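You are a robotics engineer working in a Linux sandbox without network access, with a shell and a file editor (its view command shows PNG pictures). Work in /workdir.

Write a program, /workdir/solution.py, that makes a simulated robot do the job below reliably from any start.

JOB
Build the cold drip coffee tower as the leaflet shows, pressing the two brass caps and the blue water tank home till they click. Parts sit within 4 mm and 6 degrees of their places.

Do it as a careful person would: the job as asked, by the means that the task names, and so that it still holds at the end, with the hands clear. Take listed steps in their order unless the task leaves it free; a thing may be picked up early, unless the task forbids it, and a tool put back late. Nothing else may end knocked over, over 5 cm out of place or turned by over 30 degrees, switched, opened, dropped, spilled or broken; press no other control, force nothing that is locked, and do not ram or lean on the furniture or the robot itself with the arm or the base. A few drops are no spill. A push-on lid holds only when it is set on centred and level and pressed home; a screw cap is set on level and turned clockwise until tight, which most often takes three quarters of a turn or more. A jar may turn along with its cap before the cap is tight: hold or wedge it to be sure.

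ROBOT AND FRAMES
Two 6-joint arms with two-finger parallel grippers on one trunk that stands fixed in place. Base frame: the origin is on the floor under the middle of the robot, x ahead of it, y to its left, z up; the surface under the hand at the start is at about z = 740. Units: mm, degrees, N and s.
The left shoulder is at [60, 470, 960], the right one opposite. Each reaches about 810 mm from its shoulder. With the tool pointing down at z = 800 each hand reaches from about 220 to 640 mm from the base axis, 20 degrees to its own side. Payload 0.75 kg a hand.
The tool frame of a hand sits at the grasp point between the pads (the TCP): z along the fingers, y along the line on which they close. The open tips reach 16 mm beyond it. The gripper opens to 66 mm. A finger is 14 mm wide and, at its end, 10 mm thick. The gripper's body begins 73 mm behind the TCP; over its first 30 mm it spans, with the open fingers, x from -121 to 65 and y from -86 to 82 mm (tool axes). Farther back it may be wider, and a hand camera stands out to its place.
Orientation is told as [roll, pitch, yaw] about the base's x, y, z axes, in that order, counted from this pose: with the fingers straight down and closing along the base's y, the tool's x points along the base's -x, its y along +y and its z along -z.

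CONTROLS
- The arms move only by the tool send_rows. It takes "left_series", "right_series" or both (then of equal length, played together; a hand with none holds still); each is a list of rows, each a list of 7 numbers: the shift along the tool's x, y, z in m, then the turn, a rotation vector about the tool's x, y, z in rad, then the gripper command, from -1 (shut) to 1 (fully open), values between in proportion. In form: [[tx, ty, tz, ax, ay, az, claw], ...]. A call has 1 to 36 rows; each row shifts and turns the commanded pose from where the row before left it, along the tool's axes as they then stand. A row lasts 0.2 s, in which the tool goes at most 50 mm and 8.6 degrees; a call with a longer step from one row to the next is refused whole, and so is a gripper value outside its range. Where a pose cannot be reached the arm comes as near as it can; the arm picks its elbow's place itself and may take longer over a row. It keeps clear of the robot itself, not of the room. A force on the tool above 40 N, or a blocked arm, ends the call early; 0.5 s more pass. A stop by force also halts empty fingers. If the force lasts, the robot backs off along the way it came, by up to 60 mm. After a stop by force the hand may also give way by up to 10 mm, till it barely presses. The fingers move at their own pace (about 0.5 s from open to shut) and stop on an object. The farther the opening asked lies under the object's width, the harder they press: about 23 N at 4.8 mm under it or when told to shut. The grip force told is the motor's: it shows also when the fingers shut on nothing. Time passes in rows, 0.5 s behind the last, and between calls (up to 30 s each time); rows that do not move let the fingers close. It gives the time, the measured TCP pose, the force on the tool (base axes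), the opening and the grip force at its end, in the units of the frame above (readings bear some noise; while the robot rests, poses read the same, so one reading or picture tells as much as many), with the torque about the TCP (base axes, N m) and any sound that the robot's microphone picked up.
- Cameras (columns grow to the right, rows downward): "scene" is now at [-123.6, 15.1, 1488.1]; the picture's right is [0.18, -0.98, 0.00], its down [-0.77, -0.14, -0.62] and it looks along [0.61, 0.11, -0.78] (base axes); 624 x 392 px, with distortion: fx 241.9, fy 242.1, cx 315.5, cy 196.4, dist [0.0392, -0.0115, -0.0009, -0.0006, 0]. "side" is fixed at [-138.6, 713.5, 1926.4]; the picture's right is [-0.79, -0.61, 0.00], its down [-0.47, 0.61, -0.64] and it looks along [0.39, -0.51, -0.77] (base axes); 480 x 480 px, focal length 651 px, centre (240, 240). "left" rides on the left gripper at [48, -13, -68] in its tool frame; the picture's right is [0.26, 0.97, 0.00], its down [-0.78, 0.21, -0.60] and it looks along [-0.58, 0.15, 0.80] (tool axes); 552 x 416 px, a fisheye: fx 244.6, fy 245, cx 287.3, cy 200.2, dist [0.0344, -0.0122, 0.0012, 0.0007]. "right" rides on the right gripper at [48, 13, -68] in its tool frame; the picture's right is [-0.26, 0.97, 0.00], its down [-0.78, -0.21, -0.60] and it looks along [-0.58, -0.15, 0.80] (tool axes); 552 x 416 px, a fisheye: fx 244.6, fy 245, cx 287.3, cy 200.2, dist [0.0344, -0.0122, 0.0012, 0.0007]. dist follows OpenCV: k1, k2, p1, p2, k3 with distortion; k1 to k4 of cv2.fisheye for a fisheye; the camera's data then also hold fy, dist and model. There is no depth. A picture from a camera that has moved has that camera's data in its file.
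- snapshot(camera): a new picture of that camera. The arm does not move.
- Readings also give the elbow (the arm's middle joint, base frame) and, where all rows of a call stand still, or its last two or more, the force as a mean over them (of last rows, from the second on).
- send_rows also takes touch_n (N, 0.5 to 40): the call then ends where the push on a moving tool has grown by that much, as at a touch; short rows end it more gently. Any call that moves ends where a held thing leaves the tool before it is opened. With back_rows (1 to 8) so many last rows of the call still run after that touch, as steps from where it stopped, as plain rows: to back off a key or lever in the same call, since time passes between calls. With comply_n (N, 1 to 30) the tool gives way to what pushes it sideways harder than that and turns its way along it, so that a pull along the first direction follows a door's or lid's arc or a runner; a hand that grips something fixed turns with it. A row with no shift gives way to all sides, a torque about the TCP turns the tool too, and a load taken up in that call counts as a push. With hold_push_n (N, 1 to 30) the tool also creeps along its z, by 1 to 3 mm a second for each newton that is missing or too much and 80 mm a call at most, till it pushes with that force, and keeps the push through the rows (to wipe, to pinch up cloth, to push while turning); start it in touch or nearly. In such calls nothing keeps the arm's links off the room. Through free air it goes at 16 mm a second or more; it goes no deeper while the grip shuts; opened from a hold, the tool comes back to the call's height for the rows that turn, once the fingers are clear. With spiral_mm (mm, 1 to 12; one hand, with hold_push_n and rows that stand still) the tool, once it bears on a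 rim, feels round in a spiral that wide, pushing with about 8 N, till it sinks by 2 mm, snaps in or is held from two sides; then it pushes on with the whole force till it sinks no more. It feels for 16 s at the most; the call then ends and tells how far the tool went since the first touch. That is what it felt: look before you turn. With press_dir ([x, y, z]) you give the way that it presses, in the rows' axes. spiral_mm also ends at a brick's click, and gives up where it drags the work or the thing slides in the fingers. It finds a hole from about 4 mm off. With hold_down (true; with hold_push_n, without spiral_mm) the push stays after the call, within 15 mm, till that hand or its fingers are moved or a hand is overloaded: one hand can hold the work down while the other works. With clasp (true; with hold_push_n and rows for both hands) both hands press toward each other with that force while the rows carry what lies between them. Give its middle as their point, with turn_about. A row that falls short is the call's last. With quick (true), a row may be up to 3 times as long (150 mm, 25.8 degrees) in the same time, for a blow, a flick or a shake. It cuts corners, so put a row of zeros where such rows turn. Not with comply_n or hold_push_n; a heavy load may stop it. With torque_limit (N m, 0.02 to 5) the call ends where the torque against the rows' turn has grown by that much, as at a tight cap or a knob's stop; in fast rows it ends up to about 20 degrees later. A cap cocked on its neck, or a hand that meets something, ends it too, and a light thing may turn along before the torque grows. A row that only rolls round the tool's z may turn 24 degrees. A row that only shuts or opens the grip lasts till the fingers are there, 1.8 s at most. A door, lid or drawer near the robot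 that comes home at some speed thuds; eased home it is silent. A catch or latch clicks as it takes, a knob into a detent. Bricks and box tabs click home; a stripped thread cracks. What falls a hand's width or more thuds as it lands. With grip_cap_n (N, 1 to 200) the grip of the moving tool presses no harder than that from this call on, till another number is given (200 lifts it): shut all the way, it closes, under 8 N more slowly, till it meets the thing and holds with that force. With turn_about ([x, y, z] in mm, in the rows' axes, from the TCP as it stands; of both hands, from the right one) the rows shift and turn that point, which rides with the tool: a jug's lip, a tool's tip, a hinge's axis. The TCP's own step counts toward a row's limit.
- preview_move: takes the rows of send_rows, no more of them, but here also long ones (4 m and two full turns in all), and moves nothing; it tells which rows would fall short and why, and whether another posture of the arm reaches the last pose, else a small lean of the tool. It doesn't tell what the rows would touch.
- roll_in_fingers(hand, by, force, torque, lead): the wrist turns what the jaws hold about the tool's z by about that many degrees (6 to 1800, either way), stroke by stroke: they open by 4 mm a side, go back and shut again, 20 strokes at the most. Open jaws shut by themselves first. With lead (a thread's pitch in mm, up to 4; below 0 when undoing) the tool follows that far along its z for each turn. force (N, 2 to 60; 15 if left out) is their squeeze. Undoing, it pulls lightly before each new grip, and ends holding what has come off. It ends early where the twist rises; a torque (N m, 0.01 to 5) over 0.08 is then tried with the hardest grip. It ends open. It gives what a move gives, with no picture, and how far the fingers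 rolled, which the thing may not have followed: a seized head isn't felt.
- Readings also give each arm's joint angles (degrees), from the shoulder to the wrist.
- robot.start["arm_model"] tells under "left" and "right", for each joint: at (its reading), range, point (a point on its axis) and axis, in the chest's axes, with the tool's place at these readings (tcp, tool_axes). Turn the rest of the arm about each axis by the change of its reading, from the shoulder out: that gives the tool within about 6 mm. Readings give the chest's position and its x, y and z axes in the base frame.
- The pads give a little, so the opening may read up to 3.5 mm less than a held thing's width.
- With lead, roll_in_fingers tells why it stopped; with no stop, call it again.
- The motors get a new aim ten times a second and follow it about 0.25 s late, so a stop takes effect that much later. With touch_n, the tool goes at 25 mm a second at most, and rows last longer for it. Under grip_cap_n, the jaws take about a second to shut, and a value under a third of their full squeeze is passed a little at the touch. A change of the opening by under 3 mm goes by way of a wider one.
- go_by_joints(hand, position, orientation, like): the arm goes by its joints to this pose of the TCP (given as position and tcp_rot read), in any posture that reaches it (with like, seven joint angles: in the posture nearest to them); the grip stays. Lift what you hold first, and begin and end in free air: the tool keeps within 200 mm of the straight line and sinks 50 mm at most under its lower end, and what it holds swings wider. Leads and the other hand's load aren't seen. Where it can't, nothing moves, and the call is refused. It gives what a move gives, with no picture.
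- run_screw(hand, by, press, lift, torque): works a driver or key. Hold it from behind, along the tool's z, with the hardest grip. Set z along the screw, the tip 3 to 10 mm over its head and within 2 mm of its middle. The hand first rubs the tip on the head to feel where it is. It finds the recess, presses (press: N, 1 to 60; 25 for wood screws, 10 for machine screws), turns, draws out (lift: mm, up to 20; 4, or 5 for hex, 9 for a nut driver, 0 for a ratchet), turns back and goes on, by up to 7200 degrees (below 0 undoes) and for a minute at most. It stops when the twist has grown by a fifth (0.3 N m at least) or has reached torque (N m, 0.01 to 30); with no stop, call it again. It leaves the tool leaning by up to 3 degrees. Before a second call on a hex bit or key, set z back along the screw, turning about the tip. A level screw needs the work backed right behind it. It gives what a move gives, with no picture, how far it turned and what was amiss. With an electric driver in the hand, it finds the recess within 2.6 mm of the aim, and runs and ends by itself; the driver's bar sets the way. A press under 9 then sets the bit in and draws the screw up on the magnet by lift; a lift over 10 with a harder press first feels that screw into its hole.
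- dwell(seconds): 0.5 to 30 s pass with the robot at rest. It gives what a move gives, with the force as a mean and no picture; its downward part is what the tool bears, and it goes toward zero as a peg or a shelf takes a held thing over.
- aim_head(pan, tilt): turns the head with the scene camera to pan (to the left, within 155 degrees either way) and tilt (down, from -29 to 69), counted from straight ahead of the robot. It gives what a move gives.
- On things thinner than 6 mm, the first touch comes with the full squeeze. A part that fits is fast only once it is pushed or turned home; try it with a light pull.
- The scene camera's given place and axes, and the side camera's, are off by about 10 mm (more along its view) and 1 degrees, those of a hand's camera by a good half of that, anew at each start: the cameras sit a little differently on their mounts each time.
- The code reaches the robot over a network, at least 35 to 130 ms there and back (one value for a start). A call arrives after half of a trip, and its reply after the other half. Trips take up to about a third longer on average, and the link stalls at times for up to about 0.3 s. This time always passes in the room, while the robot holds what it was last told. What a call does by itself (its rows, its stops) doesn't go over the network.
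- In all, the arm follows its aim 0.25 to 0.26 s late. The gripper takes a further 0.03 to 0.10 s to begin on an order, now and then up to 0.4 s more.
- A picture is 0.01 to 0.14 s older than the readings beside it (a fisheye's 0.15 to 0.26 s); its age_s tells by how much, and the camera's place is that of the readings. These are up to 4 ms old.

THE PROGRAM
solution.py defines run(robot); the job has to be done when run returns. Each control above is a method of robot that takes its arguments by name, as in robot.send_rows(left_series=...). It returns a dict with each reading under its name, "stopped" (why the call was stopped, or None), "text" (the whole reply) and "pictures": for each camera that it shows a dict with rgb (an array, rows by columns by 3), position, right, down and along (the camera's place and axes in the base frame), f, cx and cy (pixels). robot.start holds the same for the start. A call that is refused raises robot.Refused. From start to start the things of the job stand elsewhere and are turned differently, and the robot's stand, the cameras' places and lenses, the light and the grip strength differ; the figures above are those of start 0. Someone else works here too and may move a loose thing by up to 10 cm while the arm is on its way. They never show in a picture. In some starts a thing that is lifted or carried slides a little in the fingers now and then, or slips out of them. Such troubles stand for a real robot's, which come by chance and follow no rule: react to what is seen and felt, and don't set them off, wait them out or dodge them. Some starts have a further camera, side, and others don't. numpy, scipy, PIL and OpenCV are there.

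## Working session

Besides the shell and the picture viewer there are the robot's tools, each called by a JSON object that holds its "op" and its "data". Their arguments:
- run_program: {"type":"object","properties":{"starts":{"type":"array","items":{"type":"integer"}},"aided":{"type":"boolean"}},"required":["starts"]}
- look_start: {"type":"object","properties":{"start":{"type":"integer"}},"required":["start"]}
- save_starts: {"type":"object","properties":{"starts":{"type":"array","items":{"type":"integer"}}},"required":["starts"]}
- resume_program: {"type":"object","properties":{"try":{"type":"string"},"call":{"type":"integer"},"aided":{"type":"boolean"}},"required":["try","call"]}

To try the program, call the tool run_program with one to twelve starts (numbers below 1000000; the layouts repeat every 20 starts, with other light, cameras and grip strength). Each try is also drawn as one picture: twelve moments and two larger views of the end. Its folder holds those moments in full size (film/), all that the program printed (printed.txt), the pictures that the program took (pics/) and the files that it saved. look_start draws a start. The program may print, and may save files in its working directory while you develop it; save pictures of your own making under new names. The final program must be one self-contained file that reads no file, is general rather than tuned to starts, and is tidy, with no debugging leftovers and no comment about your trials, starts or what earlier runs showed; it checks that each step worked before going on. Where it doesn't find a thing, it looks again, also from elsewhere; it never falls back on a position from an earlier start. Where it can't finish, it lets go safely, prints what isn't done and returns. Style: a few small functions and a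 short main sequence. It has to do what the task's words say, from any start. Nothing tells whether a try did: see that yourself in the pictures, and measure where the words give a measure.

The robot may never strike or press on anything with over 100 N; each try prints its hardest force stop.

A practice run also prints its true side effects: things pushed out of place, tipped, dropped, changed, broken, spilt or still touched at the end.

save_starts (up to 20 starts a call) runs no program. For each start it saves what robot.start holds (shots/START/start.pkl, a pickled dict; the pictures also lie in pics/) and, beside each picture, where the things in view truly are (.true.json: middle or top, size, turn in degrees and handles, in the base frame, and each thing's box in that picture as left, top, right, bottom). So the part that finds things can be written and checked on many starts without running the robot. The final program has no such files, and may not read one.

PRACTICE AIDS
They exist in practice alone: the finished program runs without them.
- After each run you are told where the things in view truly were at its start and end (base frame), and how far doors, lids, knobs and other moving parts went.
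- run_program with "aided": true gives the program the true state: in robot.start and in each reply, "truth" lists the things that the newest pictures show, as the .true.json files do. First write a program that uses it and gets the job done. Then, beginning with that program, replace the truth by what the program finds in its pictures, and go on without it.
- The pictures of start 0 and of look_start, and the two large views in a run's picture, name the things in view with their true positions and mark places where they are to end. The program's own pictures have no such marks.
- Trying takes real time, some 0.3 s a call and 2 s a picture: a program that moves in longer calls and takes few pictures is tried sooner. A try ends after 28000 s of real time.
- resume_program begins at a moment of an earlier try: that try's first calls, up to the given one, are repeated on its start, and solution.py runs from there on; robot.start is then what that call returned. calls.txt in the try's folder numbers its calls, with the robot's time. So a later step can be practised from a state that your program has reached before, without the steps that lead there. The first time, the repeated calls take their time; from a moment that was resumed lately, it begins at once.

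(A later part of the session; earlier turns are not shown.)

```bash
cd /workdir && cmp solution.py good_056.py && echo same && wc -l solution.py && ls && ls src dev
```

```text
same
1990 solution.py
__pycache__
build.py
cand_056.py
dev
good_048.py
good_056.py
main.py
pics
runs
shots
solution.py
src
src_020
src_023
src_028
src_033
src_037
src_040
src_042
src_046
src_047
src_048
src_050
src_051
src_053
src_055
start0
tr.py
v
dev:
__pycache__
aid.py
an1.py
c1.py
c2.py
cam.py
ctl.py
d1.py
d2.py
d3.py
d4.py
d5.py
d6.py
d7.py
dt.sh
e1.py
e2.py
e3.py
e4.py
e5.py
e6.py
e7.py
e8.py
e9.py
ed.py
ev.sh
f1.py
f2.py
fe.py
g1.py
g2.py
g3.py
g4.py
g5.py
g6.py
geo.py
grid.py
h.py
kin.py
lk.py
mont.py
mv.py
off.py
p1.py
p2.py
p3.py
p4.py
pf.sh
pl.sh
prof.py
q1.py
q10.py
q2.py
q3.py
q4.py
q5.py
q6.py
q7.py
q8.py
q9.py
rd.py
rec.py
replay.py
rf.py
rg.py
rh.py
ri.py
rp.py
s_aid.py
s_drop.py
s_h.py
s_photo.py
s_redo.py
s_slip.py
s_survey.py
see.py
st.py
sv.py
t1.py
t10.py
t11.py
t2.py
t3.py
t4.py
t5.py
t6.py
t7.py
t8.py
t9.py
t_417.py
t_440.py
t_444.py
t_b.py
t_ck.py
t_d.py
t_e.py
t_f.py
t_g.py
t_g2.py
t_g3.py
t_g4.py
t_l.py
t_l2.py
t_lead.py
t_lead2.py
t_lead3.py
t_lead4.py
t_lead5.py
t_m.py
t_m2.py
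t_m3.py
t_n.py
t_r.py
t_room.py
t_s.py
t_site.py
t_t.py
t_t2.py
t_t3.py
t_t4.py
t_tk.py
t_u.py
t_u2.py
t_u3.py
t_u4.py
t_v.py
t_w.py
unroll.py
vis.py
x1.py
x_flip.py
x_lay.py
x_shelf.py
zoom.py

src:
00_head.py
05_belief.py
08_shapes.py
10_arm.py
15_kinds.py
20_picture.py
25_find.py
30_plan.py
40_bench.py
50_job.py
```

```bash
cd /workdir && wc -c solution.py && wc -l src/*.py && grep -n -i -E "open\(|pickle|imwrite|np\.save|truth|start [0-9]|run [0-9]|trial|debug|TODO|XXX" solution.py; sed -n 1,520p solution.py
```

```text
95619 solution.py
   93 src/00_head.py
   60 src/05_belief.py
  105 src/08_shapes.py
  278 src/10_arm.py
  107 src/15_kinds.py
  176 src/20_picture.py
  183 src/25_find.py
  231 src/30_plan.py
  250 src/40_bench.py
  489 src/50_job.py
 1972 total
979:        trials = guesses[:, None] + steps * stride * (1 + kind.size / 300)
980:        merits = merit(trials.reshape(-1, 5), blur).reshape(len(guesses), -1)
981:        guesses = trials[np.arange(len(guesses)), merits.argmax(1)][np.argsort(-merits.max(1))]
"""Builds the cold drip coffee tower with two camera-guided arms.

Lengths are in mm and angles in radians, unless a name says degrees. Poses are 4 x 4 matrices.
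"""
import re
from contextlib import suppress
from dataclasses import dataclass, replace
from functools import cache, cached_property, lru_cache
from itertools import product

import cv2
import numpy as np
from numpy.linalg import norm
from scipy.spatial import ConvexHull
from scipy.spatial.transform import Rotation

DEG = np.pi / 180
TABLE = 740.0
UP = np.array([0.0, 0.0, 1.0])
RANDOM = np.random.default_rng(0)


class Trouble(Exception):
    """A step did not work."""


# ---------------------------------------------------------------- poses

def still(shape):
    return np.zeros(shape + (4, 4)) + np.eye(4)


def turn(axis, angle):
    """Pose(s) turned about the x, y or z axis (0, 1, 2)."""
    pose, i, j = still(np.shape(angle)), (axis + 1) % 3, (axis + 2) % 3
    pose[..., i, i] = pose[..., j, j] = np.cos(angle)
    pose[..., j, i] = np.sin(angle)
    pose[..., i, j] = -pose[..., j, i]
    return pose


def shift(x, y, z):
    """Shifted pose(s)."""
    pose = still(np.broadcast(x, y, z).shape)
    pose[..., 0, 3], pose[..., 1, 3], pose[..., 2, 3] = x, y, z
    return pose


def twist(step):
    """The pose for a shift and a rotation vector."""
    pose = shift(*step[:3])
    pose[:3, :3] = cv2.Rodrigues(np.array(step[3:6], float))[0]
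    return pose


def untwist(pose):
    return np.r_[pose[:3, 3], Rotation.from_matrix(pose[:3, :3]).as_rotvec()]


def adjoint(pose):
    """Carries a small twist from a pose's own axes to its parent's."""
    axes = pose[:3, :3]
    return np.block([[axes, np.cross(pose[:3, 3], axes.T).T], [np.zeros((3, 3)), axes]])


def inverse(pose):
    return np.linalg.inv(pose)


def apply(pose, points):
    """One point, or rows of points, moved by pose(s)."""
    if np.ndim(points) == 1:
        return pose[..., :3, :3] @ points + pose[..., :3, 3]
    return (pose[..., :3, :3] @ np.swapaxes(points, -1, -2) + pose[..., :3, 3:]).swapaxes(-1, -2)


def yaw_of(pose):
    return np.arctan2(pose[1, 0], pose[0, 0])


def lean_of(pose):
    return np.arccos(np.clip(pose[2, 2], -1, 1))


def spread(mm, degrees):
    """Standard deviations of a twist, each given as one number or three."""
    return np.r_[np.broadcast_to(mm, 3), np.broadcast_to(degrees, 3) * DEG]


TOOL_DOWN = turn(1, np.pi)
SMALL_TWISTS = np.array([twist(step) for step in 1e-4 * np.eye(7, 6)])




# ---------------------------------------------------------------- what is known, and how well

class Belief:
    """A Kalman filter over the errors of all poses and of the arms' calibration, six numbers for each."""

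    def __init__(self, room=44):
        self.nudges, self.cov = [], np.zeros((6 * room, 6 * room))

    def add(self, nudge, deviations):
        """Takes on six numbers; nudge(step) corrects them."""
        slot = slice(6 * len(self.nudges), 6 * len(self.nudges) + 6)
        self.nudges.append(nudge)
        self.fade(slot, 0, np.diag(deviations))
        return slot

    def fade(self, slot, keep, doubt):
        """Keeps a share of what is known of these numbers, and adds fresh doubt (a covariance's root)."""
        self.cov[slot] *= keep
        self.cov[:, slot] *= keep
        self.cov[slot, slot] += doubt @ doubt.T

    def fuse(self, slopes, information, pull):
        """Takes in a measurement of slopes @ errors, in information form."""
        cross = self.cov @ slopes.T
        gain = cross @ inverse(np.eye(6) + information @ slopes @ cross)
        self.cov -= gain @ information @ cross.T
        self.cov = (self.cov + self.cov.T) / 2
        for nudge, step in zip(self.nudges, (gain @ pull).reshape(-1, 6)):
            nudge(step)


class Node:
    """An uncertain pose, told from its parent's (or from the base frame)."""

    def __init__(self, belief, parent=None, local=np.eye(4), deviations=np.zeros(6)):
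        self.belief, self.parent, self.local = belief, parent, local
        self.slot = belief.add(self.nudge, deviations)

    def nudge(self, step):
        self.local = self.local @ twist(step)

    def pose(self):
        return self.parent.pose() @ self.local if self.parent else self.local

    def slopes(self):
        """This pose's twist, in the base frame, for each of the belief's numbers."""
        slopes = self.parent.slopes() if self.parent else np.zeros((6, len(self.belief.cov)))
        slopes[:, self.slot] += adjoint(self.pose())
        return slopes

    def put(self, parent, pose):
        """Starts afresh at a pose in the base frame, riding on parent."""
        self.parent, self.local = parent, inverse(parent.pose()) @ pose if parent else pose
        self.belief.fade(self.slot, 0, np.zeros((6, 6)))

    def loosen(self, deviations, about=None):
        """Adds doubt, told in the axes of a pose (if none: in level axes at the thing's own place)."""
        pose = self.pose()
        about = shift(*pose[:3, 3]) if about is None else about
        self.belief.fade(self.slot, 1, adjoint(inverse(pose) @ about) * deviations)


# ---------------------------------------------------------------- shapes

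class Hull:
    """A convex solid, as the planes that bound it."""

    def __init__(self, corners):
        self.corners = np.array(corners, float)
        self.planes = np.unique(ConvexHull(self.corners).equations.round(5), axis=0).astype(np.float32)
        self.middle = (self.corners.min(0) + self.corners.max(0)) / 2

    def heights(self, points):
        """How far rows of points lie outside each plane: (planes, points)."""
        return self.planes[:, :3] @ np.float32(points).T + self.planes[:, 3:]

    @cache
    def skin(self, step):
        """Points all over the surface, at most a step apart."""
        points = []
        for face in self.corners[ConvexHull(self.corners).simplices]:
            count = int(norm(face - np.roll(face, 1, 0), axis=1).max() / step * 2) + 1
            points += [np.array([i, j, count - i - j]) @ face / count for i in range(count + 1) for j in range(count + 1 - i)]
        points = np.vstack([self.corners, points])
        return points[np.unique(np.round(points / step), axis=0, return_index=True)[1]]

    def hides(self, points, eye, grow):
        """Which points lie behind the solid, grown by so much."""
        near, far = self.heights([eye]) - grow, self.heights(points) - grow
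        share = near / np.where(near == far, 1e-9, near - far)
        enter = np.where(near > 0, np.where(far < 0, share, 2), 0).max(0)
        leave = np.where((far > 0) & (near <= 0), share, 1).min(0)
        return enter < leave


@dataclass
class Shape:
    """Solids, and the straight edges, rings (x, radius, z) and turned walls (x, r0, z0, r1, z1) that show."""
    hulls: tuple = ()
    edges: tuple = ()
    rings: tuple = ()
    walls: tuple = ()

    def __add__(self, other):
        return Shape(self.hulls + other.hulls, self.edges + other.edges, self.rings + other.rings, self.walls + other.walls)

    @cached_property
    def corners(self):
        return np.vstack([hull.corners for hull in self.hulls])

    @cached_property
    def balls(self):
        """Middle and radius of a ball round each solid."""
        return np.array([(*hull.middle, norm(hull.corners - hull.middle, axis=1).max()) for hull in self.hulls])

    def outline(self, eye, step):
        """Points along all lines that could show from eye, and the lines' directions there."""
        lines = list(self.edges)
        for x, r0, z0, r1, z1 in self.walls:
            graze = (r0 + (r1 - r0) * (eye[2] - z0) / (z1 - z0)) / np.hypot(eye[0] - x, eye[1])
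            for side in (-1, 1) if abs(graze) < 1 else ():
                angle = np.arctan2(eye[1], eye[0] - x) + side * np.arccos(graze)
                lines.append([(x + r * np.cos(angle), r * np.sin(angle), z) for r, z in ((r0, z0), (r1, z1))])
        starts, ends = np.array(lines, float).reshape(-1, 2, 3).transpose(1, 0, 2)
        line, share = divide(np.int32(norm(ends - starts, axis=1) / step))
        spans = (ends - starts)[line]
        circles = np.array(self.rings, float).reshape(-1, 3)
        ring, angle = divide(np.maximum(np.int32(2 * np.pi * circles[:, 1] / step), 4))
        (x, radius, z), cos, sin = circles[ring].T, np.cos(2 * np.pi * angle), np.sin(2 * np.pi * angle)
        return (np.vstack([starts[line] + share[:, None] * spans, np.array([x + radius * cos, radius * sin, z]).T]),
                np.vstack([spans / norm(spans, axis=1, keepdims=True), np.array([-sin, cos, 0 * z]).T]))


def divide(counts):
    """Divides some lines into so many pieces each: the line of every piece, and how far along it its middle lies."""
    line = np.repeat(np.arange(len(counts)), counts)
    return line, (np.cumsum(counts)[line] - np.arange(len(line)) - 0.5) / counts[line]


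def lathe(*profile, x=0):
    """A turned shape from its (radius, height) corners, bottom first."""
    walls = tuple((x, *a, *b) for a, b in zip(profile, profile[1:]) if b[1] > a[1])
    angles = np.arange(16) * np.pi / 8
    hulls = tuple(Hull([(x + r * np.cos(a), r * np.sin(a), z) for r, z in ((r0, z0), (r1, z1)) for a in angles])
                  for _, r0, z0, r1, z1 in walls)
    return Shape(hulls, (), tuple((x, r, z) for r, z in profile), walls)


def rings(*circles, x=0):
    return Shape(rings=tuple((x, r, z) for r, z in circles))


def prism(bottom, top):
    """The solid between two outlines with as many corners each."""
    edges = [pair for face in (bottom, top) for pair in zip(face, face[1:] + face[:1])] + list(zip(bottom, top))
    return Shape((Hull(bottom + top),), tuple(edges))


def block(xs, ys, zs):
    corners = [(xs[0], ys[0]), (xs[1], ys[0]), (xs[1], ys[1]), (xs[0], ys[1])]
    return prism(*([(x, y, z) for x, y in corners] for z in zs))


def slab(length, width, low, high):
    return block((-length / 2, length / 2), (-width / 2, width / 2), (low, high))




# ---------------------------------------------------------------- arms

UPPER_ARM, UPPER_BEND, FOREARM, HAND = np.hypot(300, 60), np.arctan2(60, 300), 300.0, 199.75
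LOWEST = np.array([-170, -98, 22, -172, 4, -172]) * DEG
HIGHEST = np.array([170, 70, 172, 172, 122, 172]) * DEG
OPEN = 66.0
FRICTION = np.array([0.18, 0.23, 0.42, 0.15, 0.26, 0.2]) * DEG
BINDING = np.array([0.0, 0.2, 0.0, 0.0, 0.0, 0.0]) * DEG  # further friction, for each 100 mm of lever
DROOP = np.array([0.0, 0.31, 0.1, 0.7, 0.42, 0.0]) * DEG  # of the motors, for each 100 mm of lever
RUN_UP = np.array([0.5, 0.6, 0.7, 1.0, 1.0, 1.0]) * DEG
STIFFNESS = np.array([60, 110, 150, 10, 37, 10])  # N m for a radian
SHOULDER = np.arange(6) == 1
COARSENESS = np.array([700, 1e5, 1e5, 45, 45, 30])  # how badly each joint serves for small sideways moves
WANDER = spread(1.5, 0.25)  # what the calibration leaves unexplained
MOUNTING = spread((3.5, 3.5, 7), 0.7)  # how far a hand's camera sits from its given place
ROW_UNITS = np.array([1e-3, 1e-3, 1e-3, 1, 1, 1])


def told_pose(position, degrees):
    """A tool's pose from its position and its roll, pitch and yaw, as the robot tells them."""
    pose = shift(*position)
    pose[:3, :3] = Rotation.from_euler("xyz", degrees, degrees=True).as_matrix()
    return pose @ TOOL_DOWN


class Link:
    """Calls the robot's controls, passes the readings on to the arms and keeps the sounds that the replies tell of."""

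    def __init__(self, robot):
        self.robot, self.start, self.arms, self.sounds = robot, robot.start, [], []

    def call(self, control, **arguments):
        try:
            reply = getattr(self.robot, control)(**arguments)
        except self.robot.Refused as refusal:
            raise Trouble(f"a move was refused: {refusal}") from None
        self.sounds += re.findall(r"snap|pop", " ".join(re.findall(r"heard:.*", reply["text"])))
        for arm in self.arms:
            arm.note(reply)
        return reply

    def clicked(self, heard):
        """Whether, after so many sounds, something has clicked home and not popped off again."""
        return self.sounds[heard:][-1:] == ["snap"]

    def picture(self, camera):
        return Picture(self.robot.snapshot(camera=camera)["pictures"][camera])


class Arm:
    """One arm: its geometry, where it truly is, and moves that allow for its joints' friction."""

    def __init__(self, link, name, belief):
        self.link, self.name, self.belief = link, name, belief
        side = 1 if name == "right" else -1
        self.signs = np.array([side, 1, 1, side, 1, side])
        self.shoulder = np.add(link.start["chest position"], link.start["arm_model"][name]["point"][1])
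        self.offset = np.zeros(6)       # true joint angles less their readings
        self.sag = np.zeros(6)          # how the links bend, for each 100 mm of lever
        self.ways = np.ones(6)          # which way each joint moved last
        self.trim = np.zeros((2, 6))    # learnt part of the command's lead, going down and going up
        self.balks = []                 # the hand's poses where it has fallen short
        self.margin = 4                 # the least room between the hand and what it works beside
        self.offset_slot = belief.add(self.offset.__iadd__, np.array([2.2, 1.5, 1.5, 3.5, 2.2, 3.5]) * DEG)
        self.sag_slot = belief.add(self.sag.__iadd__, np.array([0, 0.15, 0.15, 0.2, 0.2, 0]) * DEG)
        self.hand = Node(belief, self, deviations=WANDER)
        self.grip, self.read = OPEN, np.zeros(6)
        self.note(link.start)
        self.start_over()
        view = link.start["pictures"][name]
        self.picture, camera = Picture(view), shift(*view["position"])
        camera[:3, :3] = Rotation.from_matrix(np.c_[view["right"], view["down"], view["along"]]).as_matrix()
        self.camera = Node(belief, self.hand, inverse(self.tool(self.read)) @ camera, MOUNTING)

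    def frames(self, q):
        """Poses of the shoulder, elbow, wrist and tool for joint angles (..., 6)."""
        q = np.moveaxis(np.asarray(q), -1, 0)
        shoulder = shift(*self.shoulder) @ turn(2, q[0]) @ turn(1, q[1])
        elbow = shoulder @ shift(60, 0, 300) @ turn(1, q[2] - np.pi / 2)
        wrist = elbow @ shift(FOREARM, 0, 0) @ turn(0, q[3]) @ turn(1, q[4])
        return shoulder, elbow, wrist, wrist @ turn(0, q[5]) @ shift(HAND, 0, 0) @ turn(1, np.pi / 2)

    def tool(self, q):
        return self.frames(q)[3]

    def jacobian(self, q):
        """Tool motion, in the tool's own axes, for each joint."""
        step = inverse(self.tool(q)) @ self.tool(q + 1e-5 * np.eye(6))
        return np.c_[step[:, :3, 3], step[:, 2, 1], step[:, 0, 2], step[:, 1, 0]].T / 1e-5

    def solve(self, hand):
        """True joint angles for hand pose(s), elbow up and wrist bent down; NaN where out of reach."""
        tool = hand @ inverse(self.hand.local)
        to = tool[..., :3, 3] - HAND * tool[..., :3, 2] - self.shoulder
        span = norm(to, axis=-1)
        with np.errstate(invalid="ignore"):
            bend = np.arccos((span ** 2 - UPPER_ARM ** 2 - FOREARM ** 2) / (2 * UPPER_ARM * FOREARM))
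        lean = np.arccos(to[..., 2] / span) - np.arctan2(FOREARM * np.sin(bend), UPPER_ARM + FOREARM * np.cos(bend))
        waist = np.arctan2(to[..., 1], to[..., 0])
        w = turn(1, np.pi / 2 - lean - bend) @ turn(2, -waist) @ tool @ turn(1, -np.pi / 2)
        roll, spin = np.arctan2(w[..., 1, 0], -w[..., 2, 0]), np.arctan2(w[..., 0, 1], w[..., 0, 2])
        pitch = np.arccos(np.clip(w[..., 0, 0], -1, 1))
        q = np.stack([waist, lean - UPPER_BEND, bend + UPPER_BEND, roll, pitch, spin], -1)
        return np.where(((q - self.offset > LOWEST) & (q - self.offset < HIGHEST)).all(-1, keepdims=True), q, np.nan)

    def levers(self, q):
        """The lever of the hand's weight about each joint, in units of 100 mm."""
        heights = (self.tool(q + 1e-5 * np.eye(7, 6)) @ [0, 0, -110, 1])[:, 2]
        return (heights[:6] - heights[6]) / 1e-3

    def bend(self, q):
        """True joint angles less their readings."""
        return self.offset - self.sag * self.levers(q)

    @property
    def q(self):
        return self.read + self.bend(self.read)

    def pose(self):
        return self.tool(self.q)

    def jaws(self):
        return [(fingers(self.opening), self.hand.pose())]

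    def body(self):
        """The shapes of the hand, the forearm and the upper arm, with their poses."""
        shoulder, elbow, _, _ = self.frames(self.q)
        return [(fingers(self.opening) + PALM, self.hand.pose()),
                (TUBE, elbow @ turn(1, np.pi / 2)), (TUBE, shoulder @ turn(1, UPPER_BEND))]

    def slopes(self):
        slopes = np.zeros((6, len(self.belief.cov)))
        slopes[:, self.offset_slot] = adjoint(self.pose()) @ self.jacobian(self.q)
        slopes[:, self.sag_slot] = -slopes[:, self.offset_slot] * self.levers(self.read)
        return slopes

    def note(self, reply):
        """Takes in the readings of a reply."""
        name = self.name
        q = np.radians(reply[name + "_joint angles"])[[0, 1, 3, 4, 5, 6]] * self.signs
        told, weight = told_pose(reply[name + "_position"], reply[name + "_tcp_rot"]), np.array([1 / 200] * 3 + [1] * 3)
        jacobian, miss = self.jacobian(q) * weight[:, None], untwist(inverse(self.tool(q)) @ told) * weight
        q = q + np.linalg.solve(jacobian.T @ jacobian + np.eye(6), jacobian.T @ miss)
        moved = norm(q - self.read) / DEG
        keep = np.exp(-(moved / 60) ** 2 - min(moved, 3) / 150)
        self.hand.local = twist(keep * untwist(self.hand.local))
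        self.belief.fade(self.hand.slot, keep, np.diag(np.sqrt(1 - keep ** 2) * WANDER))
        self.read, self.opening, self.force = q, reply[name + "_opening"], np.array(reply[name + "_force"])

    def reading(self, q):
        """What the joints read at these true angles."""
        return q - self.bend(q - self.offset)

    def friction(self, q):
        return FRICTION + BINDING * np.abs(self.levers(q))

    def aim(self, q, ways):
        """The command that brings the joints to these true angles, moving those ways."""
        read = self.reading(q)
        trim = (1 - ways) / 2 * self.trim[0] + (1 + ways) / 2 * self.trim[1]
        return read + DROOP * self.levers(read) + ways * self.friction(read) + trim

    def start_over(self):
        """Takes the motors' aim to be where they stand."""
        self.command, self.anchored = np.clip(self.read + DROOP * self.levers(self.read), LOWEST, HIGHEST), False
        self.sent = self.tool(self.command)

    def anchor(self):
        """Tells the motors their aim outright, as rows only add to it. That may be refused near the other arm."""
        like = np.degrees(self.command * self.signs)
        position = self.sent[:3, 3].round(1)
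        orientation = Rotation.from_matrix((self.sent @ TOOL_DOWN)[:3, :3]).as_euler("xyz", degrees=True).round(1)
        with suppress(Trouble):
            self.link.call("go_by_joints", hand=self.name, position=position.tolist(), orientation=orientation.tolist(),
                           like=np.insert(like, 2, 0).tolist())
            self.sent, self.anchored = told_pose(position, orientation), True

    def row(self, pose):
        """The row that takes the motors' aim on to a pose. Rows count to four decimals; the next one makes up the rest."""
        row = (untwist(inverse(self.sent) @ pose) * ROW_UNITS).round(4)
        self.sent = self.sent @ twist(row / ROW_UNITS)
        return [*row, 2 * self.grip / OPEN - 1]

    def send(self, commands):
        """Plays commanded joint angles as rows."""
        rows = []
        for command in commands:
            poses = self.tool(np.linspace(self.command, command, 11))
            steps = np.array([untwist(step) for step in inverse(poses[:-1]) @ poses[1:]])
            count = int(max(norm(steps[:, :3], axis=1).max() / 4.2, norm(steps[:, 3:], axis=1).max() / (0.75 * DEG))) + 1
            rows += [self.row(pose) for pose in self.tool(np.linspace(self.command, command, count + 1)[1:])]
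            self.command = command
        for first in range(0, len(rows), 36):
            reply = self.link.call("send_rows", **{self.name + "_series": rows[first:first + 36]})
            if reply["stopped"] or "out of reach" in reply["text"]:
                self.balks += [] if reply["stopped"] else [self.hand.pose()]
                self.start_over()
                self.anchor()
                raise Trouble(reply["stopped"] or "the hand fell short")

    def follow(self, path, joints=True):
        """Moves some joints through true angles, one a row, leading each by its friction."""
        here, commands = self.q, []
        for q in path:
            moving = np.abs(q - here) > 0.04 * DEG
            ways = np.where(moving, np.sign(q - here), self.ways)
            if (ways != self.ways)[1:3].any():
                commands.append(self.aim(here, 0.9 * ways + 0.1 * self.ways))
            here, self.ways = np.where(moving, q, here), ways
            commands.append(self.aim(here, ways))
        self.send(np.where(joints, commands, self.command))

    def swing(self, angle):
        """Turns the shoulder alone, so that the hand keeps to its arc however the joint sticks and slips."""
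        angles = np.linspace(0, angle, int(abs(angle) / (0.3 * DEG)) + 2)[1:]
        self.follow(self.q + np.outer(angles, SHOULDER), SHOULDER)

    def nudge(self, points, moves):
        """Moves points that ride on the hand a little sideways, mainly by the wrist."""
        moved = apply(self.tool(self.q + 1e-5 * np.eye(7, 6)) @ inverse(self.pose()), points)[..., :2].reshape(7, -1)
        slopes = (moved[:6] - moved[6]).T / 1e-5
        step = np.linalg.solve(slopes.T @ slopes + np.diag(COARSENESS ** 2), slopes.T @ moves[:, :2].ravel())
        joints = np.abs(step * slopes).max(0) > 0.22
        self.arrive(self.q + step * joints, self.ways, joints)
        self.ease(joints)

    def line(self, goal, step):
        """Joint angles along the straight line from the hand to a pose."""
        start = self.hand.pose()
        whole = untwist(inverse(start) @ goal)
        count = int(max(norm(whole[:3]), 100 * norm(whole[3:])) / step) + 1
        path = self.solve(np.array([start @ twist(whole * (k + 1) / count) for k in range(count)]))
        if np.isnan(path).any():
            raise Trouble("the way is out of reach")
        return path

    def poise(self, pose, onward):
        """Comes to a pose with every joint already moving the way that it must go on."""
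        q, further = self.solve(pose), self.solve(onward)
        if np.isnan(q + further).any():
            raise Trouble("the place is out of reach")
        self.arrive(q, np.where(np.abs(further - q) > 0.15 * DEG, np.sign(further - q), self.ways))

    def arrive(self, q, ways, joints=True):
        """Comes to these true angles after a short run-up those ways."""
        back = q - ways * RUN_UP * joints
        self.follow([back, back, (back + q) / 2, q, q], joints)
        self.learn(q, joints)

    def learn(self, q, joints=True):
        """Corrects the commands' lead by what the joints have missed these true angles."""
        miss = np.clip(self.reading(q) - self.read, -DEG / 2, DEG / 2)
        self.trim[(self.ways > 0).astype(int), np.arange(6)] += 0.5 * miss * joints

    def lift(self, kind):
        """Takes the hand straight up or, at the end of its reach, up on the shoulder's arc."""
```

```bash
cd /workdir && cat src/15_kinds.py src/20_picture.py
```

```text
# ---------------------------------------------------------------- the things on the table

@lru_cache(8)
def fingers(opening):
    """Both fingers, in the tool's axes."""
    shape = Shape()
    for side in (1, -1):
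        tip, waist, knuckle, root = (
            [(x, side * (opening / 2 + y), z) for x, y in ((far, inner), (near, inner), (near, outer), (far, outer))]
            for far, near, inner, outer, z in ((-3, 7, 0, 1.6, 16), (-14, 13.4, 3.15, 15.9, -16),
                                               (-20, 24, 4.5, 23, -33), (-33, 24, 6, 30, -72)))
        edges = ((tip[0], tip[1]), *list(zip(tip, waist))[:3])
        shape += Shape((Hull(tip + waist), Hull(waist + knuckle + root)), edges)
    return shape


PALM = (block((-25, 25), (-86, 86), (-107, -73)) + block((25, 66), (-35, 35), (-102, -66))
        + block((-125, -25), (-30, 30), (-140, -95)) + lathe((38, -235), (38, -107)))
TUBE = lathe((38, 0), (38, 330))


def hand_skin():
    """Points on the hand, and by how much of the opening each moves along y."""
    finger = [[(x, y, z) for x in xs for y in ys] for xs, ys, z in (
        ((-6, 8), (0, 8), 16), ((-14, 14), (2, 16), -16), ((-20, 24), (4, 23), -33), ((-33, 24), (6, 30), -72))]
    finger = np.vstack([Hull(low + high).skin(step) for low, high, step in zip(finger, finger[1:], (6, 9, 11))])
    body = np.vstack([hull.skin(14) for hull in PALM.hulls])
    return np.vstack([finger, finger * [1, -1, 1], body]), np.repeat([0.5, -0.5, 0], [len(finger), len(finger), len(body)])


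HAND_SKIN, HAND_SPREAD = hand_skin()
FOREARM_SKIN = apply(turn(1, np.pi / 2), TUBE.hulls[0].skin(20))


@dataclass(eq=False)
class Kind:
    """A kind of thing: how it looks, and how it is handled."""
    name: str
    shape: Shape
    tint: tuple             # logs of red to green, blue to green and green, against the table's; and their spread
    width: float = 0        # between the fingers
    pinch: float = 0        # height of the grip
    depth: float = 8        # how far the fingertips pass that height
    entry: float = 0        # how deep it goes into its place
    tilt: float = 70        # the most between the hand and the thing's axis, in degrees
    lifts: tuple = (0,)     # heights above the table at which it may be found
    round: bool = True
    clear: bool = False

    def __post_init__(self):
        self.corners = self.shape.corners
        self.height, self.size = self.corners[:, 2].max(), int(np.ptp(self.corners, axis=0).max())
        self.middle = (self.corners.min(0) + self.corners.max(0)) / 2
        self.barrel = max(self.shape.walls, key=lambda wall: wall[1] + wall[3])[1:] if self.round else None
        self.faint = 0.22 if self.clear else 0.32  # the least edge support for taking it as found


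def shelf(hole):
    return slab(180, 56, 0, 9) + rings((5.5, 9), x=72) + rings((5.5, 9), x=-72) + rings((hole, 9))


def marks(radius, *heights):
    return rings(*((radius + 0.1, z + side) for z in heights for side in (-0.6, 0.6)))


DARK = ((0.28, -0.18, -0.8), (0.06, 0.08, 0.22))
PALE = ((0.14, -0.28, 0.0), (0.04, 0.06, 0.17))
BRASS = ((0.23, -0.72, -0.18), (0.06, 0.17, 0.35))
WHITE = ((0.0, -0.01, 0.38), (0.03, 0.03, 0.13))
STEEL = ((0.0, 0.02, 0.0), (0.03, 0.03, 0.5))
GLASS = ((-0.01, 0.01, 0.06), (0.03, 0.03, 0.15))
AMBER = ((0.17, -0.16, -0.1), (0.06, 0.08, 0.15))
BLUE = ((-0.14, 0.11, 0.0), (0.05, 0.04, 0.15))
PRINT = ((0.03, -0.04, 0.15), (0.06, 0.08, 0.35))

PIN = ((4.4, 20), (4.4, 37.7))
BASE = Kind("base", slab(200, 110, 4, 8.5) + slab(194.6, 104.6, 8.5, 20) + lathe(*PIN, x=72) + lathe(*PIN, x=-72)
            + lathe((34, 20), (34, 26.6)) + rings((30.1, 26.6)), DARK, lifts=(4,), round=False)
BEAKER = Kind("beaker", lathe((28, 0), (28, 70)) + rings((25.7, 70)) + marks(28, 25, 45, 65.1), GLASS, 56, 52, 10, 7, clear=True)
DARK_POST = Kind("dark post", lathe((10.4, 0), (10.4, 92), (4.6, 92), (4.6, 117), (3.3, 119)), DARK,
                 21, 70, 12, 18, 85, (0, 12))
PALE_POST = Kind("pale post", lathe((10.4, 0), (10.4, 80), (4.6, 80), (4.6, 89), (3.45, 89), (3.45, 98.5), (2.1, 100)), PALE,
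                 21, 60, 12, 18, 85, (0, 12))
DARK_SHELF = Kind("dark shelf", shelf(18.5), DARK, 56, 4.5, 7, 27, lifts=(0, 14), round=False)
PALE_SHELF = Kind("pale shelf", shelf(10.5), PALE, 56, 4.5, 7, 20, lifts=(0, 14), round=False)
FUNNEL = Kind("funnel", lathe((15.8, 0), (17.7, 2.6), (17.7, 18), (26, 18), (26, 60)) + rings((22.6, 60)), AMBER,
              52, 45, 10, 18, clear=True)
FILTER = Kind("filter", lathe((21.5, 0), (21.5, 2.5), (2.9, 2.5), (2.9, 15), (5.9, 15), (5.9, 26.4), (4.8, 28)), STEEL,
              12, 23, 5.5, 16, 30)
DISH = Kind("dish", lathe((20.7, 0), (21.8, 2), (21.8, 7), (27.5, 7), (27.5, 17)), WHITE, 55, 13, 6, 7)
CAP = Kind("cap", lathe((11, 0), (11, 12), (9.6, 16.3), (4.8, 20)), BRASS, 22, 10.5, 5, 11)
NOZZLE = Kind("nozzle", lathe((1.8, 0), (1.8, 8.5), (9.4, 8.5), (9.4, 18.5), (17.6, 18.5), (17.6, 34)) + rings((11.2, 34)), BRASS,
              36, 28, 6, 10)
TANK = Kind("tank", lathe((9, 0), (9, 11.5), (24.5, 11.5), (29, 19), (29, 72)) + rings((26.4, 72)) + marks(29, 36.2, 56.2), BLUE,
            58, 50, 10, 12, 88, clear=True)
LID = Kind("lid", lathe((22.7, 0), (22.7, 7.8), (29, 7.8), (29, 12.8), (8.4, 12.8), (8.4, 24.2), (7.2, 26)), DARK, 17.5, 21, 5, 8)
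EASEL = prism([(-214, 0, 0), (214, 0, 0), (214, 143, 260), (-214, 143, 260)],
              [(-214, 160, 0), (214, 160, 0), (214, 150, 260), (-214, 150, 260)])
LEAFLET = Kind("leaflet", Shape(EASEL.hulls, EASEL.edges[:4]), PRINT, round=False)
STAND = Kind("stand", slab(171, 60, 0, 22.5), WHITE, round=False)
RACK = Kind("rack", slab(230, 50, 0, 12), WHITE, round=False)
RAILS = Kind("rails", block((-52, -38), (-86, 86), (0, 14)) + block((38, 52), (-86, 86), (0, 14)) + slab(76, 14, 0, 9),
             ((0.19, -0.27, -0.3), (0.05, 0.07, 0.25)), round=False)

FIXTURES = [LEAFLET, STAND, RACK, RAILS]
PARTS = [LEAFLET, DARK_SHELF, PALE_SHELF, RAILS, STAND, DARK_POST, DARK_POST, PALE_POST, PALE_POST, RACK,
         DISH, LID, NOZZLE, CAP, CAP, FUNNEL, TANK, FILTER, BEAKER]
# ---------------------------------------------------------------- pictures

class Picture:
    """A hand camera's fisheye picture, with its edges. Pixels and directions in it are complex numbers."""

    def __init__(self, data):
        angles = np.linspace(0.01, 1.3, 40)
        radii, flat = angles * np.polyval([*data["dist"][::-1], 1], angles ** 2), np.tan(angles / 2)
        self.lens = np.float32(np.polyfit(flat ** 2, radii / flat, 4))
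        self.f, self.fy, self.centre = float(data["f"]), float(data["fy"]), complex(data["cx"], data["cy"])
        self.rgb, self.grains = data["rgb"], {}

    @lru_cache(2)
    def tones(self):
        """Brightness and two colour contrasts, and the light that an edge's steepness is told against."""
        mix = np.float32([[0.33, 0.8, -0.4], [0.34, 0, 0.8], [0.33, -0.8, -0.4]])
        tones = cv2.GaussianBlur(np.float32(self.rgb), (0, 0), 0.7) @ mix
        return tones, cv2.GaussianBlur(tones[..., 0], (0, 0), 2) + 25

    def grain(self, blur=0):
        """For each pixel, the normal of the edge there with its angle doubled, up to 127 long."""
        if blur and blur not in self.grains:
            self.grains[blur] = np.int8(cv2.GaussianBlur(np.float32(self.grain()), (0, 0), blur).round())
        elif blur not in self.grains:
            tones, light = self.tones()
            doubled = (cv2.Sobel(tones, -1, 1, 0) + 1j * cv2.Sobel(tones, -1, 0, 1)) ** 2 @ np.complex64([1 / 64] * 3)
            self.grains[0] = np.int8(pairs(127 * doubled / (abs(doubled) + (0.02 * light) ** 2)).round())
        return self.grains[blur]

    def project(self, points):
        """Pixels for points in the camera's axes."""
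        x, y, z = np.moveaxis(points, -1, 0)
        far = np.sqrt(x * x + y * y + z * z) + 1e-4
        scale = np.polyval(self.lens, np.minimum((far - z) / (far + z), 0.6)) / (far + z)
        return x * scale * self.f + 1j * (y * scale * self.fy) + self.centre

    def shows(self, pixels):
        height, width, _ = self.rgb.shape
        framed = (abs(pixels.real - width / 2) < width / 2 - 5) & (abs(pixels.imag - height / 2) < height / 2 - 5)
        return framed & (abs(pixels - self.centre) < 265)

    def lines(self, points, ways):
        """Pixels for points on lines, and the lines' normals there."""
        pixels = self.project(points)
        along = self.project(points + 0.2 * ways) - pixels
        return pixels, along * (1j / (abs(along) + 1e-9))

    def support(self, pixels, normals, blur=0):
        """From -1 to 1: whether an edge with such a normal passes each pixel."""
        grain, doubled = pick(self.grain(blur), pixels), normals * normals / 127
        return grain[..., 0] * doubled.real + grain[..., 1] * doubled.imag

    def nearest_edges(self, pixels, normals, reach):
        """How far along each normal the best edge lies, and how clear it is (0 to 1)."""
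        (tones, light), offsets = self.tones(), np.arange(-reach - 2, reach + 2.1, 0.5)
        tracks = [pixels[:, None] + (offsets + 1j * k) * normals[:, None] for k in (-1.2, 0, 1.2)]
        tones = sum(pick(tones, line, cv2.INTER_LINEAR) for line in tracks)
        steep = norm(tones[:, 4:] - tones[:, :-4], axis=-1) / 6 / pick(light, pixels)[:, None]
        before, at, after, offsets = steep[:, :-2], steep[:, 1:-1], steep[:, 2:], offsets[3:-3]
        peaks = at * ((at > before) & (at >= after))
        best = np.arange(len(pixels)), np.argmax(peaks / (peaks + 0.05) * np.exp(-0.8 * (offsets / reach) ** 2), 1)
        between = (before - after)[best] / np.minimum((before - 2 * at + after)[best], -1e-9)
        return offsets[best[1]] + np.clip(between, -1, 1) / 4, peaks[best] ** 2 / (peaks[best] ** 2 + 0.015 ** 2)


def pairs(numbers):
    return np.ascontiguousarray(numbers, np.complex64)[..., None].view(np.float32)


def pick(image, pixels, how=cv2.INTER_NEAREST):
    values = cv2.remap(image, pairs(np.atleast_2d(pixels)), None, how, borderMode=cv2.BORDER_REPLICATE)
    return values.reshape(pixels.shape + image.shape[2:])


def hidden(points, eye, shape, grow):
    """Which points the shape hides from eye, all in its own axes."""
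    rays, to, covered = points - eye, shape.balls[:, :3] - eye, np.zeros(len(points), bool)
    near = (to ** 2).sum(1) - np.maximum(rays @ to.T, 0) ** 2 / (rays ** 2).sum(1, keepdims=True) < (shape.balls[:, 3] + 3) ** 2
    for k in np.flatnonzero(near.any(0)):
        covered[near[:, k]] |= shape.hulls[k].hides(points[near[:, k]], eye, grow)
    return covered


def visible_outline(picture, shape, pose, screens):
    """The shape's outline, less what it and the screens hide. Poses are told from the camera."""
    eye = inverse(pose)[:3, 3]
    points, ways = shape.outline(eye, 3 * norm(shape.balls[:, :3] - eye, axis=1).mean() / picture.f)
    keep = picture.shows(picture.project(apply(pose, points))) & ~hidden(points, eye, shape, -0.2)
    for screen, place in screens if keep.any() else ():
        back = inverse(place)
        keep[keep] = ~hidden(apply(back @ pose, points[keep]), back[:3, 3], screen, 1.0)
    return points[keep], ways[keep]


def pixel_slopes(picture, pose, points):
    """How the points' pixels move with each of the six twists of the pose."""
    moved = picture.project(apply(pose @ SMALL_TWISTS, points))
    return (moved[:6] - moved[6]).T / 1e-4


@dataclass
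class Fit:
    """A shape's pose as fitted in a picture, how much of its outline bears it out, and what that tells."""
    pose: np.ndarray = None
    support: float = 0.0
    count: int = 0
    information: np.ndarray = None
    pull: np.ndarray = None

    @property
    def good(self):
        return self.support > 0.35 and self.count > 20

    @property
    def evidence(self):
        return (self.support - 0.2) * self.count


def roughly_align(picture, shape, pose, cov, screens, reach):
    """Tries many poses within cov, up to some pixels away. Returns the one best borne out by edges, and its outline."""
    while True:
        outline = visible_outline(picture, shape, pose, screens)
        if len(outline[0]) < 12:
            return pose, outline
        some = RANDOM.permutation(len(outline[0]))[:160]
        points, ways = outline[0][some], outline[1][some]
        pixels, normals = picture.lines(apply(pose, points), ways @ pose[:3, :3].T)
        slopes = pixel_slopes(picture, pose, points)
        leash = (slopes.conj().T @ slopes).real / len(points) / reach ** 2
        near = cov @ inverse(np.eye(6) + leash @ cov)
        sizes, axes = np.linalg.eigh((near + near.T) / 2)
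        root = axes * np.sqrt(np.maximum(sizes, 0))
        swings = np.sqrt(np.maximum(np.linalg.eigvalsh(root.T @ leash @ root), 0)) * reach
        if swings.max() < 0.6:
            return pose, outline
        blur = int(np.clip(round(swings.max() / 4), 0, 4))
        draws = np.float32(RANDOM.normal(size=(int(min(np.prod(1 + 2.5 * swings / (1 + blur)) * 8, 5000)), 6))) * 1.3
        draws[0] = 0
        moved = np.complex64(pixels) + draws @ np.complex64(slopes @ root).T
        scores = picture.support(moved, np.complex64(normals), blur).mean(1)
        best = np.argmax(scores * np.exp(-0.01 * (draws ** 2).sum(1)))
        pose, reach = pose @ twist(root @ draws[best]), min(reach, swings.max()) / 2.5


def outline_bias(pose, points):
    """Covariance of the error that blur and an inexact shape leave in a fitted pose, however many points are used."""
    middle = points.mean(0)
    ray, size = middle - inverse(pose)[:3, 3], norm(points - middle, axis=1).mean()
    blur = 0.1 + 0.001 * norm(ray)
    root = np.c_[adjoint(shift(*middle)) * spread(blur, 3 * blur / size / DEG), np.r_[ray * 2 * blur / size, 0, 0, 0]]
    return root @ root.T


def track(picture, shape, expected, cov, screens, guess=None, reach=12):
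    """Fits a shape's outline to the picture's edges, near a pose that is expected with covariance cov."""
    pose, (points, ways) = roughly_align(picture, shape, expected if guess is None else guess, cov, screens, reach)
    if len(points) < 12:
        return Fit(pose)
    for band in (3, 2.5, 2, 1.5):
        pixels, normals = picture.lines(apply(pose, points), ways @ pose[:3, :3].T)
        offsets, clarity = picture.nearest_edges(pixels, normals, band)
        slopes = (pixel_slopes(picture, pose, points) * normals.conj()[:, None]).real
        step = untwist(inverse(expected) @ pose)
        offsets = offsets + slopes @ step
        variance = 0.4 ** 2 + (0.25 * picture.f / norm(apply(pose, points), axis=1)) ** 2
        for _ in range(4):
            weights = clarity / (1 + ((offsets - slopes @ step) / (0.4 * band)) ** 2)
            trust = weights / variance / (1 + weights.sum() / 30)
            information, pull = slopes.T @ (trust[:, None] * slopes), slopes.T @ (trust * offsets)
            step = cov @ np.linalg.solve(np.eye(6) + information @ cov, pull)
        pose = expected @ twist(step)
    pixels, normals = picture.lines(apply(pose, points), ways @ pose[:3, :3].T)
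    discount = inverse(np.eye(6) + information @ outline_bias(pose, points))
    return Fit(pose, picture.support(pixels, normals).mean(), len(points), discount @ information, discount @ pull)
```

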